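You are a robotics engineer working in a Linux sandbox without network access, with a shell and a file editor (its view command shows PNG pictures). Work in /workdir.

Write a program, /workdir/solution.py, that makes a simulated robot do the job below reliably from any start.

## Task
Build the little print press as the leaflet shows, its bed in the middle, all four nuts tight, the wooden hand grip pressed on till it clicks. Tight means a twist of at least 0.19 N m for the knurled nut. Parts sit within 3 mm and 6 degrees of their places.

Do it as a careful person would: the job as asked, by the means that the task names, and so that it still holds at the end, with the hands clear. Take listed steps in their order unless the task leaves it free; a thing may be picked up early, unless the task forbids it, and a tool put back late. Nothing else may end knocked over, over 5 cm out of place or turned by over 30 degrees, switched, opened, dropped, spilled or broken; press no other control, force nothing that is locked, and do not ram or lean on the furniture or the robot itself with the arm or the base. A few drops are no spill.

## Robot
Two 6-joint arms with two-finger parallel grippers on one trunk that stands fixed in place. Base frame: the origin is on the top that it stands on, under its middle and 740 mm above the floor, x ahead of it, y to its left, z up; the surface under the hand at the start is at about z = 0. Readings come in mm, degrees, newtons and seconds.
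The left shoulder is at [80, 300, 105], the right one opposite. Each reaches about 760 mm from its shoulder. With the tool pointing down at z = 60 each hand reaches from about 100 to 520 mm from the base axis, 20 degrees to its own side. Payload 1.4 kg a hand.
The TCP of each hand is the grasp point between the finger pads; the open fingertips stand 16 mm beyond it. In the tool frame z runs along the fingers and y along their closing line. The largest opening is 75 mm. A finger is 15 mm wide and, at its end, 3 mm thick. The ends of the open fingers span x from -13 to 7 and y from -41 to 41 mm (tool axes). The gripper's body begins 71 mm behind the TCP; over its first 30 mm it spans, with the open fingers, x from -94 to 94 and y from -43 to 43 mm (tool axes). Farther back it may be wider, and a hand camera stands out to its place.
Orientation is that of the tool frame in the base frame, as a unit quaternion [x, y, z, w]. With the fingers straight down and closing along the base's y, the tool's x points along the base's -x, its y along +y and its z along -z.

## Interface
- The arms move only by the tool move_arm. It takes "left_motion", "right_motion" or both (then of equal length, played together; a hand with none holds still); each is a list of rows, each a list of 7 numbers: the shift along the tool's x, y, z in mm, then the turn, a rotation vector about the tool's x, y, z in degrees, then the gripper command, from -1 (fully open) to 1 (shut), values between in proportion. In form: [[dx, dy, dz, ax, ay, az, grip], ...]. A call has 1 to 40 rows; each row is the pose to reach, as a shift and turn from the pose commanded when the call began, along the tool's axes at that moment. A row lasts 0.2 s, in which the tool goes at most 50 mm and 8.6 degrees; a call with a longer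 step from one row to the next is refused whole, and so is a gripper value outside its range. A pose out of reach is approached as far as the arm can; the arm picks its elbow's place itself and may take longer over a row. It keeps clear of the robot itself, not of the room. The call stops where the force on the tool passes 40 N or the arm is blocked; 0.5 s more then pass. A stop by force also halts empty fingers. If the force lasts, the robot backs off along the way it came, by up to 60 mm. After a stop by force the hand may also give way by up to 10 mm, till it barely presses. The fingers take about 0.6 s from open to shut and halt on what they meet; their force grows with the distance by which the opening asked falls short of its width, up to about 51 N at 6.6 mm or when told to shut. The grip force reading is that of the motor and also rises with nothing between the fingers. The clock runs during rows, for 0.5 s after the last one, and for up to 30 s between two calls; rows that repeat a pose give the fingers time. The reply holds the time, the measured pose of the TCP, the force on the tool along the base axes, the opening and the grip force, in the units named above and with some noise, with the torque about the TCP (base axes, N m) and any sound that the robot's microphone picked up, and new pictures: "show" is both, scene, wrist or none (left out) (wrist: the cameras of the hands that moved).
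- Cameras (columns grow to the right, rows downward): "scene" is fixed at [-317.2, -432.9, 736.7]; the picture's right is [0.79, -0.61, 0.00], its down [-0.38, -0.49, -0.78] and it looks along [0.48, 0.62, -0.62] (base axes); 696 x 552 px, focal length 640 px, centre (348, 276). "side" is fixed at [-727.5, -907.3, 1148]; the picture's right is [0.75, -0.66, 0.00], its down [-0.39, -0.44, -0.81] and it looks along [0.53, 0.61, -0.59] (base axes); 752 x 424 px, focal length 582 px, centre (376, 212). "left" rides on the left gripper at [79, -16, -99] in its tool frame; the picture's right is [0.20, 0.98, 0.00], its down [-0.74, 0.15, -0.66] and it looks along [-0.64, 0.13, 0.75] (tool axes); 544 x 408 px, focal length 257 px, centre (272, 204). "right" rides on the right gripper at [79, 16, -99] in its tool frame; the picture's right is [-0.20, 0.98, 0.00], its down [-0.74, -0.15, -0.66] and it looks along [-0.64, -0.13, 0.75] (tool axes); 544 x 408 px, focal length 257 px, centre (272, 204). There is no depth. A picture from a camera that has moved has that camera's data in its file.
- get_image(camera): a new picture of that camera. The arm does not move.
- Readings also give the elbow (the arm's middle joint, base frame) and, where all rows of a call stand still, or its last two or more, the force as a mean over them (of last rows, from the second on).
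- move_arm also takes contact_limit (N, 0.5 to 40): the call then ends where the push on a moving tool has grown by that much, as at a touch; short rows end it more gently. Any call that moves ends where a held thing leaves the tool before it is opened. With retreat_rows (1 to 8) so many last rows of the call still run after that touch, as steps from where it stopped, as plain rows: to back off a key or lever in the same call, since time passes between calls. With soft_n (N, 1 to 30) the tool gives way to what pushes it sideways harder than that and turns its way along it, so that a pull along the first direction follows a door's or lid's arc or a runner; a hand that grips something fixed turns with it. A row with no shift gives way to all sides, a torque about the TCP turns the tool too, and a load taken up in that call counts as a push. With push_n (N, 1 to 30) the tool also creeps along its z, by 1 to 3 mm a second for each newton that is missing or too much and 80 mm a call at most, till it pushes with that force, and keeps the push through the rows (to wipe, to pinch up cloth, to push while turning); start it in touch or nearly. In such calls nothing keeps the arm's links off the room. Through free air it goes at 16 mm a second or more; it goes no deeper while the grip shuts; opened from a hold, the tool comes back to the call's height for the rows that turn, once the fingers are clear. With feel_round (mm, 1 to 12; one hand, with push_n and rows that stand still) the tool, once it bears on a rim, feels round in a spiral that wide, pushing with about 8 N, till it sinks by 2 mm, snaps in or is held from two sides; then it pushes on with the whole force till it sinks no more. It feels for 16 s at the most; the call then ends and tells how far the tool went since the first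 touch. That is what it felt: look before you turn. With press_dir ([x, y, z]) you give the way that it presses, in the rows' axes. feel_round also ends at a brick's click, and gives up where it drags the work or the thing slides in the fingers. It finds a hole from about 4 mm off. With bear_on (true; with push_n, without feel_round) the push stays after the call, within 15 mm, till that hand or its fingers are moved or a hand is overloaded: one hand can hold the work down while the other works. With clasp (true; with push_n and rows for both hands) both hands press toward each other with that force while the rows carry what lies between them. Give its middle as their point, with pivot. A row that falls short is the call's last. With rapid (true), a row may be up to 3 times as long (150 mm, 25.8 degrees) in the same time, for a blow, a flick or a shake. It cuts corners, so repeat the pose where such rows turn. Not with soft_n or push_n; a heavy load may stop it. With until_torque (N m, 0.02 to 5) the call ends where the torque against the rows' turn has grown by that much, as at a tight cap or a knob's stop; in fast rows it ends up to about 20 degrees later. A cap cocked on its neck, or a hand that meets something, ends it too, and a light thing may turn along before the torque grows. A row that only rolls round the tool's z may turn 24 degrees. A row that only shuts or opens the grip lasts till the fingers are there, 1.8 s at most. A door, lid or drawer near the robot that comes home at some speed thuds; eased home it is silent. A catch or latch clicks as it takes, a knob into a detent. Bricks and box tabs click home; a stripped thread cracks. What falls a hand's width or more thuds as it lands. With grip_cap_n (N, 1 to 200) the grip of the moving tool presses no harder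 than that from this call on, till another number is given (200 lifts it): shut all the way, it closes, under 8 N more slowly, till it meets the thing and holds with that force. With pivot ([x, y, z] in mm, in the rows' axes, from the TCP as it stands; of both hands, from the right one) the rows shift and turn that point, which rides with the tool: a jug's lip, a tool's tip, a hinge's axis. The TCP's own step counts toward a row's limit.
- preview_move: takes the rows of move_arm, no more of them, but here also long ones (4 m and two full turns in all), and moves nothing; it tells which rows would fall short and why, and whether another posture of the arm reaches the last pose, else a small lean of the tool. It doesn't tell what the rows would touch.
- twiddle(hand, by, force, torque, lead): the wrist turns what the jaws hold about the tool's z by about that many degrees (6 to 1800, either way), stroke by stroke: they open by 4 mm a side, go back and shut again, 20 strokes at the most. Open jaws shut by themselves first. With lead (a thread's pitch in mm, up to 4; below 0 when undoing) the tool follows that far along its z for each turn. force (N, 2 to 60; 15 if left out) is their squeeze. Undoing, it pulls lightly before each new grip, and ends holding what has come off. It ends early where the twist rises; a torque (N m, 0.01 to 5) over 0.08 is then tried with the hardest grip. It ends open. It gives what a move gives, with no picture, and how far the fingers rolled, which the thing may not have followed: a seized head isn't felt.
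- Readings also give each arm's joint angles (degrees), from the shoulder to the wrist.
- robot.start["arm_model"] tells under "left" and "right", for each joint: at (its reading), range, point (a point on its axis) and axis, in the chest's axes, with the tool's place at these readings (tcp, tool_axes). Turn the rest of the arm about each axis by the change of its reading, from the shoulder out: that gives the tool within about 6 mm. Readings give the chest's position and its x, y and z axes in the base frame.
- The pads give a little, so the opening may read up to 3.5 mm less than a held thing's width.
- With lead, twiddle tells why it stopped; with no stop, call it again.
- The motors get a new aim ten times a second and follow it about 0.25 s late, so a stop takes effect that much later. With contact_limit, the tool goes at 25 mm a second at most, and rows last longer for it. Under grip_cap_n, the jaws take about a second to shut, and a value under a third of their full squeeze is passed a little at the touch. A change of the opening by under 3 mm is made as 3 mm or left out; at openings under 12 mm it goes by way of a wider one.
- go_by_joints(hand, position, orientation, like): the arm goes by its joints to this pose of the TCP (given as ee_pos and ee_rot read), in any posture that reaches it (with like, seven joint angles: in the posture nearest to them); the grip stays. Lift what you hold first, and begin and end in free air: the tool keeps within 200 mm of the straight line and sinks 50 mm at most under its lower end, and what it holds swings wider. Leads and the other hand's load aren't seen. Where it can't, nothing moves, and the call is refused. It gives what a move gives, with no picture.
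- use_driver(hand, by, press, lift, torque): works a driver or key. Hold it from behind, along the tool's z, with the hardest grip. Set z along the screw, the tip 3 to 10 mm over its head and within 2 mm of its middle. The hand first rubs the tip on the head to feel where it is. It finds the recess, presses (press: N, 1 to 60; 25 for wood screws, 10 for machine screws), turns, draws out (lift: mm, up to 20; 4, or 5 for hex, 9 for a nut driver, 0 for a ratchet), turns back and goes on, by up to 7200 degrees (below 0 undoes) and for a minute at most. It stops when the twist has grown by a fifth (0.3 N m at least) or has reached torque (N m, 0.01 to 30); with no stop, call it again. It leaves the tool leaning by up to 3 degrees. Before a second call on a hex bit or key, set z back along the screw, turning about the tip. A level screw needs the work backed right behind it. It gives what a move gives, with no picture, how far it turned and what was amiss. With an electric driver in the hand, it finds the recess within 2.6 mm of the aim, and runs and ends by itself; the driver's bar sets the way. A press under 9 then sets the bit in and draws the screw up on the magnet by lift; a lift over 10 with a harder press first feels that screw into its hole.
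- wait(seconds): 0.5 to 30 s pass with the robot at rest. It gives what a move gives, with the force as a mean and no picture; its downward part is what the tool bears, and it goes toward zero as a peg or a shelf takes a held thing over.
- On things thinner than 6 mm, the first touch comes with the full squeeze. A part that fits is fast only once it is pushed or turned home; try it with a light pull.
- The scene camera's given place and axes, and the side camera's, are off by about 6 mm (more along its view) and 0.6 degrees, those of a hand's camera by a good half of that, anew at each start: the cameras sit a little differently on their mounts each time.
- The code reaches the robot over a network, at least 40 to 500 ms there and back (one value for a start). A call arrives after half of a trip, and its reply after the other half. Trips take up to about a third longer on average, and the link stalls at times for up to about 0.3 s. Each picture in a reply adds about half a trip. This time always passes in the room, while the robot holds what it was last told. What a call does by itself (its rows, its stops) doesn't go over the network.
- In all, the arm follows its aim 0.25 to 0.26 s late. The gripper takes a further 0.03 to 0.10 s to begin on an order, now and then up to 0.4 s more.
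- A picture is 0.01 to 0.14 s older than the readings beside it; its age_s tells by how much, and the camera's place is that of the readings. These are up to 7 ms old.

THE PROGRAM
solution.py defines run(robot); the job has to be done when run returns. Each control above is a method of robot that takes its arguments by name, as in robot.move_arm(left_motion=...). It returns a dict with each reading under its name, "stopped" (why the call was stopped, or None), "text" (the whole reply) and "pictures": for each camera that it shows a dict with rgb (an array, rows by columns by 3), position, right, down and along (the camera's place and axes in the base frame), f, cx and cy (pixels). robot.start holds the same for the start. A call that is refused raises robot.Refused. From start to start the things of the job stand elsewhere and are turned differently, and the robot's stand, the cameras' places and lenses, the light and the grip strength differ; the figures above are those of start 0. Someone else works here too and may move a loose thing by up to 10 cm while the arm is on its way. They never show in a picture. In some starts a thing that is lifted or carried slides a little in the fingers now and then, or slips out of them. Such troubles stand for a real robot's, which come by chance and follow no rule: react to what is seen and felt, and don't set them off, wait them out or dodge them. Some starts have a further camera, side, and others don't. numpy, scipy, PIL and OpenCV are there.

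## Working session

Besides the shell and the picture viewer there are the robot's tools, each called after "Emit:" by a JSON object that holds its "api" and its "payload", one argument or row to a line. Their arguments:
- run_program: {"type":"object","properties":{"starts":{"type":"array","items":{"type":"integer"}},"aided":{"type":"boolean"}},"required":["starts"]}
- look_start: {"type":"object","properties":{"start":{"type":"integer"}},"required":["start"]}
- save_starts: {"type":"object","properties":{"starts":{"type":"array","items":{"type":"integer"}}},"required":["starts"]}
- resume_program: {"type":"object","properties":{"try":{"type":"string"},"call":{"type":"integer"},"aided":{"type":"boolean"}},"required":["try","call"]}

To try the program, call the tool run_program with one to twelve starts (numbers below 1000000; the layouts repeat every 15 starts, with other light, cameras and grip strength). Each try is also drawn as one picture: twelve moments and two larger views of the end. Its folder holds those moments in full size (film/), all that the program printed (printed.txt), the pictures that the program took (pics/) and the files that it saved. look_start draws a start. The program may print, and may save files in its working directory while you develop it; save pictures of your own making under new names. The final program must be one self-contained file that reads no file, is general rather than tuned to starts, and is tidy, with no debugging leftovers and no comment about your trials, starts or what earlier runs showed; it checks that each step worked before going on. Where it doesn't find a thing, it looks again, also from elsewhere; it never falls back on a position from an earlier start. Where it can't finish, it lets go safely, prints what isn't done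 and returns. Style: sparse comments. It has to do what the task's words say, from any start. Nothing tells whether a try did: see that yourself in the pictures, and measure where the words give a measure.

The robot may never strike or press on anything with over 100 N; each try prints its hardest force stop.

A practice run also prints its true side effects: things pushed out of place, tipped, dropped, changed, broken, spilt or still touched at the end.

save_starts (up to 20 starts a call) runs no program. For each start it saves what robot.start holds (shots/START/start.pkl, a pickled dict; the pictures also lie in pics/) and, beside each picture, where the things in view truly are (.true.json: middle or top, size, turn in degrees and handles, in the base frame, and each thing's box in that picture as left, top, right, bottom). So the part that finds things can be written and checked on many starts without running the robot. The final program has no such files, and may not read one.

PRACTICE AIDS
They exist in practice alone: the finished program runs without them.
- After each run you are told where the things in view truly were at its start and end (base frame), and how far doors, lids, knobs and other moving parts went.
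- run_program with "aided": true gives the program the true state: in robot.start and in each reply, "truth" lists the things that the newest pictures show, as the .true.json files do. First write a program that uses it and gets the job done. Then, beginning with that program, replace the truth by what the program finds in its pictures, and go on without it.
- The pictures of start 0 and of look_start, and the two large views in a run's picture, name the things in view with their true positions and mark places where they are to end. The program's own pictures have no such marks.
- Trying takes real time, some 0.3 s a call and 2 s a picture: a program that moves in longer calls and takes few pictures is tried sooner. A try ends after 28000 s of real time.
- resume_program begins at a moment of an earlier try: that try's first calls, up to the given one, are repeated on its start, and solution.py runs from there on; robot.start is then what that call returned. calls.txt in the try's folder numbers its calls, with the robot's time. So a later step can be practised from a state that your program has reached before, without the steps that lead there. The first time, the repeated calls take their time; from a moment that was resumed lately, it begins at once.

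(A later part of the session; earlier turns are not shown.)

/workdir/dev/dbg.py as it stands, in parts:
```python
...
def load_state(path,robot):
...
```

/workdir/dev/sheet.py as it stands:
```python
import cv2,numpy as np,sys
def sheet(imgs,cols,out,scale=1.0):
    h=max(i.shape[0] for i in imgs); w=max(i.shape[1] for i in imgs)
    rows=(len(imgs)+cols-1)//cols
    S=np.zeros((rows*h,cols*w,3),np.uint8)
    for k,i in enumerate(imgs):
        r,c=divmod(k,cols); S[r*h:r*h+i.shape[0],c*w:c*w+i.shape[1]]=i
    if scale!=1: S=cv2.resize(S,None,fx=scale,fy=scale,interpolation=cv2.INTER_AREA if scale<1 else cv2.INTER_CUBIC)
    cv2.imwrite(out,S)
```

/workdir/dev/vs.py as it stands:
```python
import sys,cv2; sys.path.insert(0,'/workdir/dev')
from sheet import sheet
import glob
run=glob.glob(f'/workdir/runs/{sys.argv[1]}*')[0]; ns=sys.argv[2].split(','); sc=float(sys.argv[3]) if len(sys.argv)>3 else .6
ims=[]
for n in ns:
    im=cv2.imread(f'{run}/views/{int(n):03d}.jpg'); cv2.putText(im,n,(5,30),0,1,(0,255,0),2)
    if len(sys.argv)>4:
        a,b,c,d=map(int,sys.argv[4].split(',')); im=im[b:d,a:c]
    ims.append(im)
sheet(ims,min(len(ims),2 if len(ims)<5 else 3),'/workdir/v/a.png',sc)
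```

```bash
cd /workdir && awk -F'[][ ]' '$2>=661 && $2<=700' runs/033_start73/out.txt | grep -v "learn press" | cut -c1-140 | head -70
```

```text
[661 1059] view 98 left tcp [395.76 270.46 142.19] gap 37.40 q [ -1.   8.   2.  71. -22.  70.]
[661 1059]    measure press base q 0.86 c 0.60 s 0.15 [345.  236.9  -0.4] yaw 1.3 far 241
[661 1059]    measure nut q 0.84 c 0.48 s 0.94 [396.1 266.4  93.5] yaw 1.3 far 157
[661 1059]    learn nut d [-0.21  0.27  0.03] [0.11 0.43 0.03] strain 0.3
[661 1059] PLAN nut left cost 0.87 from [ 316.8  -155.07    0.  ] to [397.55 210.15  93.76] grip [-5.    0.   24.61] 30.00 True 0 0
[665 1067] view 99 left tcp [ 279.9  -141.2    86.94] gap 74.90 q [-67.  38. -26.  58.  22. -44.]
[665 1067]    measure nut q 0.23 c 0.43 s 1.00 [ 310.1 -147.4   -5.9] yaw 0.2 far 202
[665 1067]    measure nut q 0.19 c 0.30 s 1.00 [ 391.3 -145.8    6.9] yaw -0.2 far 260
[665 1067]    anew nut q 0.53 c 0.45 s 1.00 [ 424.7 -236.2   -1.1] yaw 0.0 far 316
[665 1067]    anew nut q 0.56 c 0.58 s 1.00 [ 416.8 -231.8   -5.3] yaw -0.0 far 309
[665 1067] PLAN nut right cost 2.06 from [ 523.01 -208.71   -0.  ] to [293.58 207.85  94.31] grip [-6.43  0.   24.08] 40.00 True 0 0
[671 1078] view 100 right tcp [ 475.23 -209.71   82.39] gap 74.90 q [16.  7. 23. 17. -9. 14.]
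[671 1078]    measure nut q 0.38 c 0.16 s 1.00 [ 512.5 -198.9   -6.4] yaw 0.6 far 192
[671 1078]    anew nut q 0.47 c 0.51 s 1.00 [620.5 -43.7 -16.4] yaw -0.0 far 328
[675 1084] view 101 right tcp [ 448.08 -218.02  161.99] gap 74.90 q [-4. 15. -2. 58. 32. 54.]
[675 1084]    measure nut q 0.99 c 0.97 s 1.00 [ 389.8 -144.     1. ] yaw -0.4 far 269
[675 1084]    learn nut d [ 1.82 -6.68  1.03] [-0.47 -0.01 -0.3 ] strain 2.6
[675 1084]    anew nut q 0.46 c 0.35 s 1.00 [ 436.8 -106.1    1.4] yaw 0.0 far 284
[675 1084]    anew nut q 0.48 c 0.58 s 1.00 [ 566.6 -282.3    0.8] yaw 0.0 far 334
[675 1084] PLAN nut left cost 0.92 from [ 388.45 -140.73   -0.  ] to [397.55 210.16  93.76] grip [-5.    0.   24.61] 30.00 True 0 0
[681 1094] view 102 left tcp [ 370.52 -105.44   89.61] gap 74.90 q [-52.  35. -21.  47.  -3.   5.]
[681 1094]    measure nut q 0.30 c 0.14 s 1.00 [ 384.6 -133.2   -6.4] yaw -0.1 far 204
[681 1094]    measure nut q 0.32 c 0.16 s 1.00 [ 326.4 -150.6   -2.3] yaw 0.8 far 196
[681 1094]    anew nut q 0.77 c 0.54 s 1.00 [ 298.6 -193.1    1.9] yaw 0.0 far 223
[681 1094]    learn nut d [-0.02  2.56  1.86] [-0.71  0.16  0.  ] strain 0.5
[681 1094] found nut [ 298.38 -193.37    0.  ] 0.00 
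[681 1094] PLAN nut left cost 1.28 from [ 298.38 -193.37    0.  ] to [397.53 210.17  93.73] grip [-5.    0.   24.61] 30.00 True 0 0
[685 1099] view 103 left tcp [ 266.19 -167.99   83.89] gap 74.90 q [-69.  38. -25.  50.  14. -25.]
[685 1099]    measure nut q 0.49 c -0.13 s 0.28 [ 287.3 -210.7    5.1] yaw -0.5 far 203
[685 1099]    measure hand grip q 0.77 c 0.69 s 1.00 [ 241.6 -171.4   34.5] yaw -91.9 far 138
[685 1099]    learn hand grip d [3.01 0.52 3.54] [ 0.18 -1.43 -0.68] strain 5.1
[685 1099]    measure nut q 0.20 c 0.04 s 1.00 [ 389.9 -140.8    1. ] yaw -0.1 far 258
[685 1099]    anew nut q 0.47 c 0.43 s 1.00 [ 341.7 -242.8   -2.5] yaw -0.0 far 258
[691 1111] view 104 right tcp [ 446.64 -215.33  172.66] gap 74.90 q [-5. 15. -3. 59. 34. 53.]
[691 1111]    anew nut q 0.75 c 0.39 s 1.00 [ 452.  -127.6    3.4] yaw -0.0 far 291
[691 1111]    learn nut d [-0.94 -0.92  3.4 ] [-0.35  0.19  0.  ] strain 0.3
[691 1111] found nut [ 452.78 -126.72    0.  ] -0.02 
[691 1111]    anew nut q 0.60 c 0.63 s 1.00 [ 470.7 -202.6   -2.8] yaw 0.0 far 292
[691 1111]    anew nut q 0.93 c 0.68 s 1.00 [ 330.8 -202.2    0.2] yaw -0.0 far 278
[691 1111]    learn nut d [0.03 0.   0.15] [-1.24  0.24  0.  ] strain 0.6
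[691 1111] found nut [ 330.87 -202.07    0.  ] -0.04 
[691 1111]    anew nut q 0.67 c 0.26 s 1.00 [ 356.5 -201.2   -2.7] yaw -0.0 far 278
[691 1111]    learn nut d [-0.2  -0.   -2.65] [ 0.17  0.46 -0.  ] strain 0.3
[691 1111] found nut [ 356.81 -201.22   -0.  ] -0.03 
[691 1111]    anew nut q 0.65 c 0.70 s 1.00 [ 554.  -263.7    1.9] yaw 0.0 far 331
[691 1111]    learn nut d [-1.22  0.43  1.88] [ 0.1  -0.19  0.  ] strain 0.1
[691 1111] found nut [ 554.98 -264.13    0.  ] 0.01 
[691 1111]    anew nut q 0.62 c 0.48 s 1.00 [ 436.  -211.7   -3.4] yaw 0.1 far 284
[691 1111]    anew nut q 0.54 c 0.36 s 1.00 [ 423.9 -274.8   -3.2] yaw -0.1 far 291
[691 1111]    anew nut q 0.72 c 0.47 s 1.00 [ 578.6 -174.3   -2.9] yaw 0.0 far 344
[691 1111]    learn nut d [ 2.09  0.28 -2.88] [-2.63 -0.74 -0.02] strain 1.8
[691 1111] found nut [ 576.57 -174.33   -0.  ] 0.03 
[691 1111] PLAN nut right cost 2.06 from [ 330.87 -202.07    0.  ] to [293.45 207.95  94.27] grip [-6.43  0.   24.08] 40.00 True 0 0
[695 1118] view 105 right tcp [ 282.89 -222.75   72.66] gap 74.90 q [ 20. -37.  58.  28.   1.   2.]
[695 1118]    measure nut q 0.87 c 0.23 s 1.00 [ 332.5 -201.5    1.1] yaw 0.0 far 200
[695 1118]    learn nut d [1.59 0.61 1.06] [-0.03 -0.74  0.04] strain 0.3
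[695 1118]    anew nut q 0.81 c 0.57 s 1.00 [ 273.6 -215.8    2. ] yaw -0.0 far 149
[695 1118]    learn nut d [-2.36 -0.69  2.01] [ 0.05 -0.01  0.  ] strain 1.4
[695 1118] found nut [ 275.08 -215.37    0.03] -0.00 
[695 1118]    anew nut q 0.65 c 0.46 s 1.00 [ 456.3 -161.9    1.1] yaw -0.1 far 320
[695 1118]    learn nut d [-3.48 -1.03  1.12] [ 2.22  0.02 -0.  ] strain 1.6
[695 1118] found nut [ 458.57 -161.49    0.  ] -0.07 
[695 1118]    anew nut q 0.45 c 0.17 s 1.00 [ 472.6 -324.2    0. ] yaw -0.0 far 333
[700 1123] view 106 right tcp [ 312.31 -209.55   41.69] gap 39.00 q [ 21. -26.  60.  14.   0.   2.]
[700 1123]    measure nut q 0.78 c 0.44 s 0.97 [ 323.4 -202.7    2.3] yaw -0.1 far 148
[700 1123]    learn nut d [-7.92 -0.86  2.34] [ 1.16  0.65 -0.08] strain 2.5
```

```bash
cd /workdir && python dev/vs.py 033_start73 99,100,102,104 0.8
```

```text
(no output)
```

View /workdir/v/a.png

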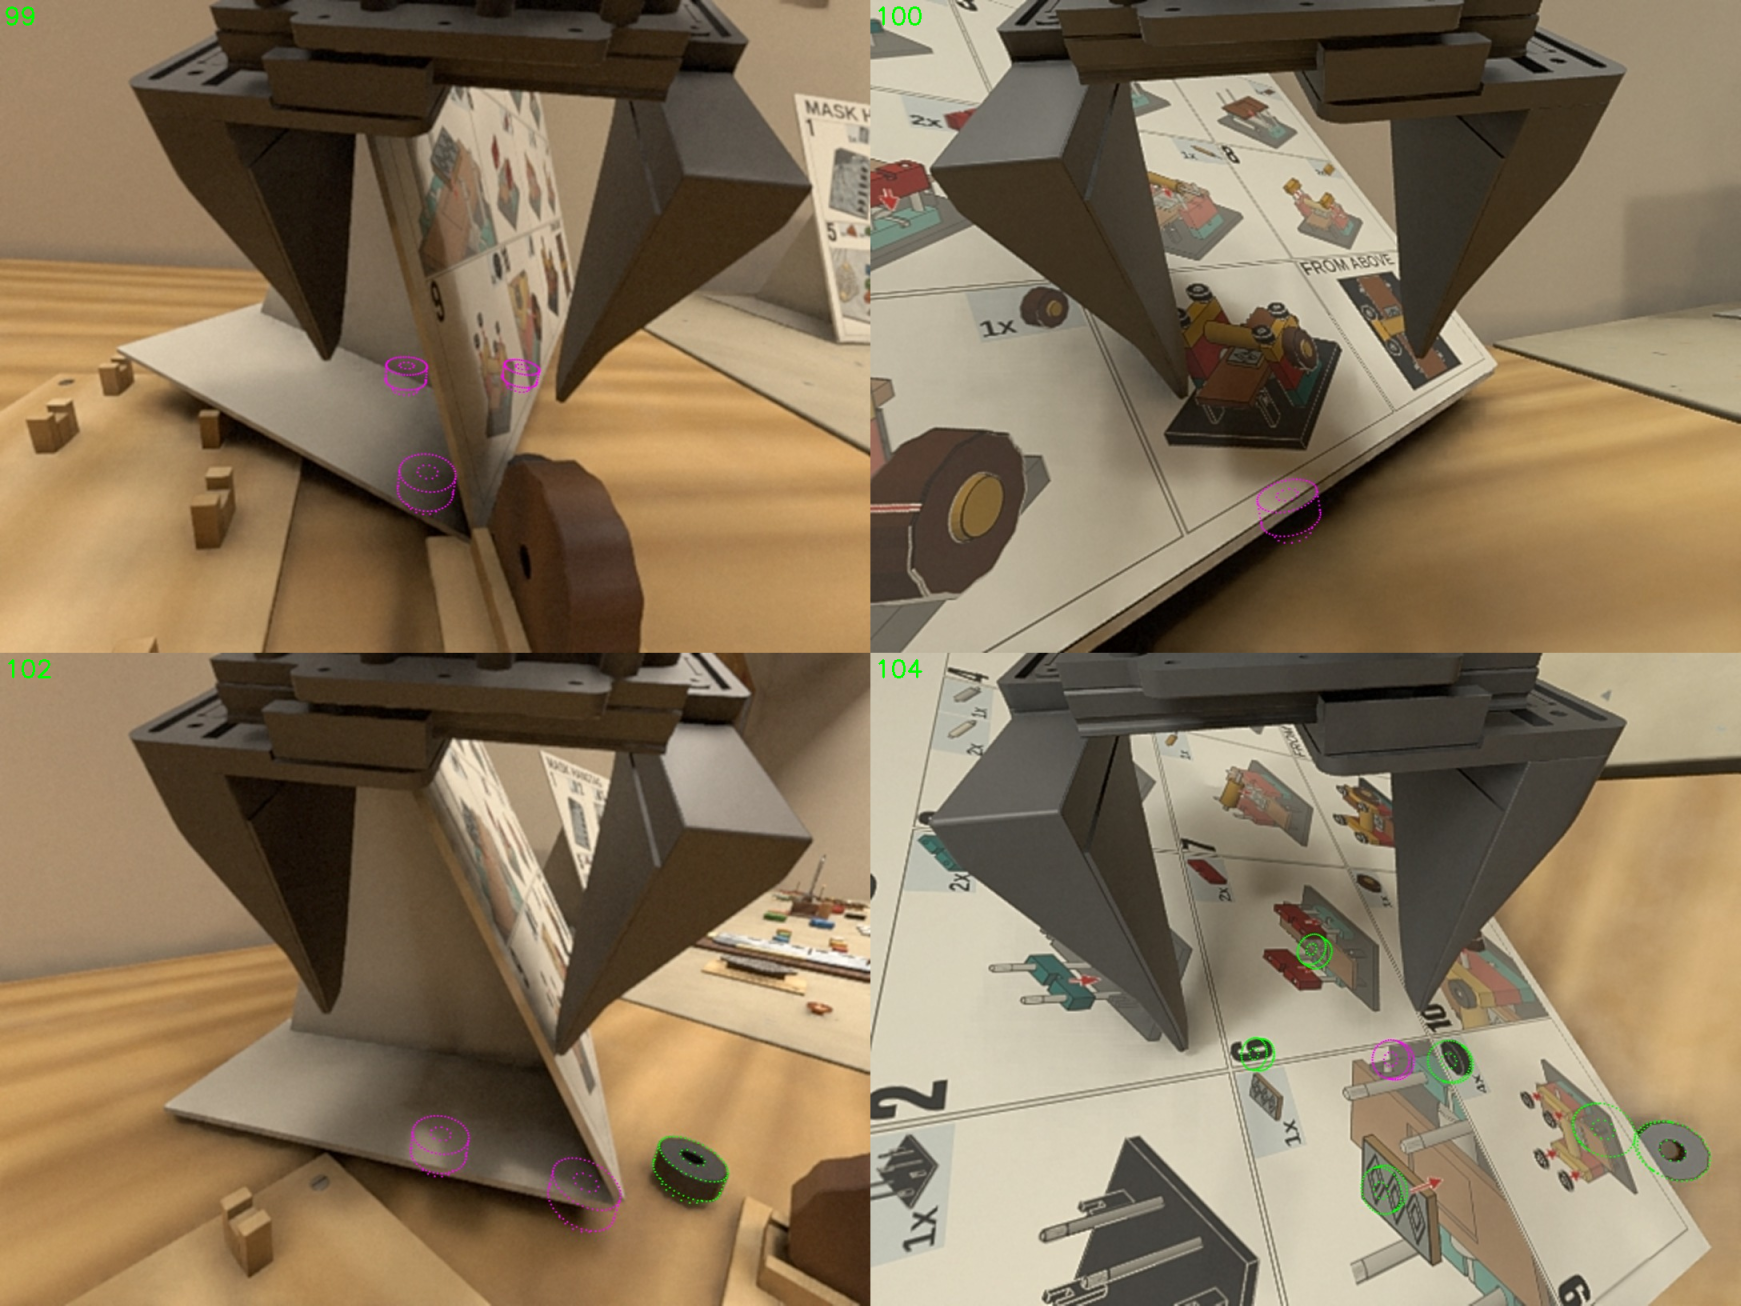

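View /workdir/runs/033_start73/film.png

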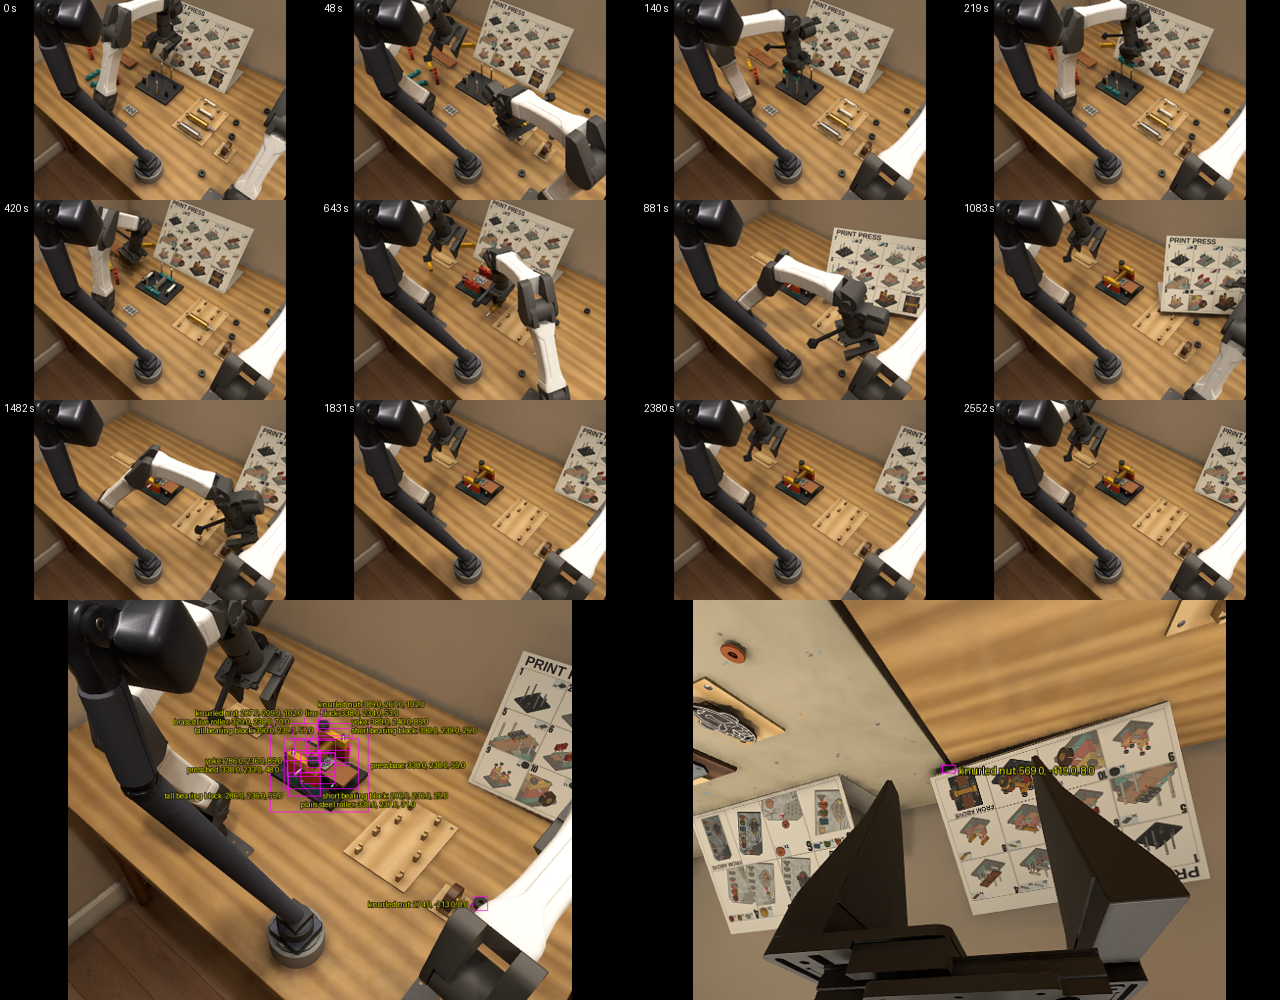

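```bash
cd /workdir && grep "PLAN\|TROUBLE\|no way\|stop\|SOUND" runs/033_start73/out.txt | awk -F'[][ ]' '$2<665' | grep -v "force on the tool changed" | sed 's/ grip \[.*\] / p/' | cut -c1-150 | head -50; cat > /tmp/t2.py <<'E'
import sys,pickle; sys.path[:0]=['/workdir','/workdir/dev']
import dbg; from sol import *
import glob,os
for f in sorted(glob.glob(sys.argv[1]+'/states/*.pkl'),key=lambda f:int(os.path.basename(f)[:-4]))[:int(sys.argv[2])]:
    job=dbg.load_state(f,None); l=job.scene.leaflet; p=l.poses[l.votes.argmax()]
    print(os.path.basename(f),p[:2,3],'%.0f'%np.degrees(np.arctan2(-p[0,1],p[1,1])),'%.0f'%l.votes.max())
E
python /tmp/t2.py runs/033_start73 3
```

```text
[49 97] PLAN short bearing block left cost 2.59 from [178.26 467.57   0.02] to [295.53 235.4   14.19] p15.00 True 0 0
[84 161] PLAN short bearing block left cost 3.42 from [198.26 535.12   0.01] to [399.41 238.04  13.79] p15.00 True 0 0
[95 178] TROUBLE the fingers missed the short bearing block
[95 178] PLAN short bearing block left cost 5.60 from [197.79 535.04  -0.  ] to [399.28 237.57  13.77] p-20.00 True 0 0
[99 188] PLAN short bearing block left cost 3.45 from [215.03 591.     0.01] to [399.31 237.57  13.75] p15.00 True 0 0
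[132 241] PLAN white guide roller left cost 0.11 from [345.49 -18.86  20.81] to [344.84 301.39  37.66] p15.00 True 0 0
[165 288] PLAN white guide roller left cost 2.55 from [409.52   3.9   10.53] to [348.38 172.07  38.34] p22.00 True 0 0
[208 348] PLAN steel roller left cost 0.40 from [229.71 -15.75  22.15] to [346.   236.8   30.89] p22.00 True 0 0
[241 399] PLAN bed left cost 4.43 from [376.57 518.22  12.93] to [345.96 237.14  43.83] p-20.00 True 0 0
[277 456] PLAN lino block left cost 4.22 from [164.4  245.62  -0.01] to [346.05 236.88  48.87] p-10.00 True 0 0
[312 514] PLAN tall bearing block left cost 1.19 from [258.78 434.88  -0.01] to [294.22 234.89  35.81] p15.00 True 0 0
[343 561] PLAN tall bearing block left cost 2.10 from [296.52 669.4   -0.01] to [398.09 238.24  35.31] p22.00 True 0 0
[373 610] PLAN brass roller right cost 0.39 from [289.6  -16.17  21.88] to [280.   90.   12.9] p15.00 False 0 0
[396 652] PLAN brass roller left cost 0.31 from [281.42  89.74  12.9 ] to [346.12 236.69  69.78] p8.00 True 0 0
[430 700] PLAN yoke left cost 2.29 from [298.24 527.71  -0.01] to [294.01 235.24  74.46] p15.00 True 0 0
[460 745] PLAN yoke left cost 5.37 from [543.94 488.78  -0.02] to [397.96 238.26  73.73] p22.00 True 1 0
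[481 778]   stop left stopped in row 5 (left hand): the arm was blocked (hand on something outside); the commanded pose is now the measured one [ 0.6 
[483 782]   stop left None [12.9  6.1  3.7] ['left hand out of reach, approached as far as the arm can: row 4 (row 4: joint 4 at its end (1 is at the 
[484 783]   stop left None [13.5  3.6  5.3] ['left hand out of reach, approached as far as the arm can: row 1 (row 1: joint 4 at its end (1 is at the 
[485 784]   stop left None [12.1  4.1  4.8] ['left hand out of reach, approached as far as the arm can: row 1 (row 1: joint 4 at its end (1 is at the 
[490 791]   stop left None [12.9  0.4 -1. ] ['left hand out of reach, approached as far as the arm can: row 4 (row 4: joint 4 at its end (1 is at the 
[491 792]   stop left None [11.9 -0.4  0. ] ['left hand out of reach, approached as far as the arm can: row 1 (row 1: joint 4 at its end (1 is at the 
[492 793]   stop left None [13.9  2.2  0.8] ['left hand out of reach, approached as far as the arm can: row 1 (row 1: joint 4 at its end (1 is at the 
[493 794]   stop left None [13.5  2.5  2.3] ['left hand out of reach, approached as far as the arm can: row 1 (row 1: joint 4 at its end (1 is at the 
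[494 795]   stop left None [13.5  3.3  3.6] ['left hand out of reach, approached as far as the arm can: row 1 (row 1: joint 4 at its end (1 is at the 
[495 796]   stop left None [13.9  4.6  4.9] ['left hand out of reach, approached as far as the arm can: row 3 (row 3: joint 4 at its end (1 is at the 
[495 796] TROUBLE the yoke has slid in the fingers
[497 799]   stop left None [15.2  3.3 -0.7] ['left hand out of reach, approached as far as the arm can: row 5 (row 5: joint 4 at its end (1 is at the 
[497 799] no way left False [ -2.92  10.21  -0.25  65.83 -30.27  85.  ] [-60.3  -11.5   41.    40.07  28.53 -54.16]
[499 800]   stop left None [13.2  3.9 -3.6] ['left hand out of reach, approached as far as the arm can: row 1 (row 1: joint 4 at its end (1 is at the 
[501 802]   stop left None [13.1 -0.2 -4.5] ['left hand out of reach, approached as far as the arm can: row 2 (row 2: joint 4 at its end (1 is at the 
[501 802] no way left False [ -3.75  10.27  -1.43  66.34 -29.17  83.14] [-60.3  -11.5   41.    40.07  28.53 -54.16]
[513 823] PLAN yoke left cost 3.34 from [240.68  87.56   0.  ] to [396.51 238.15  73.99] p15.00 True 0 0
[546 866] PLAN nut left cost 0.11 from [ 113.15 -147.68    0.  ] to [396.06 266.46  93.83] p15.00 True 0 0
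[661 1059] PLAN nut left cost 0.87 from [ 316.8  -155.07    0.  ] to [397.55 210.15  93.76] p30.00 True 0 0
49.pkl [500. 195.] -0 135
84.pkl [500. 195.] -0 135
95.pkl [500. 195.] -0 135
```

```bash
cd /workdir; ls; wc -l src/*; cat solution.py
```

```text
__pycache__
dev
final.py
pics
runs
shots
sol.py
solution.py
src
src_025
src_026
src_ctx4
start0
v
   220 src/a_geom.py
   188 src/b_parts.py
   267 src/c_vision.py
   223 src/d_body.py
   158 src/e_arm.py
   344 src/f_scene.py
   268 src/g_plan.py
   578 src/h_job.py
  2246 total
import sys; sys.path[:0]=['/workdir','/workdir/dev']
import traceback, dbg, seed, exp
from sol import *
def run(robot):
    spy=dbg.Spy(robot)
    try:
        if robot.start['clock']>1: exp.resumed(dbg.load_state(open('/workdir/dev/resume.txt').read().strip(),spy))
        else: exp.fresh(spy)
    except Exception:
        dbg.note(traceback.format_exc()); print(traceback.format_exc()[-100:])
    finally: spy.save()
```

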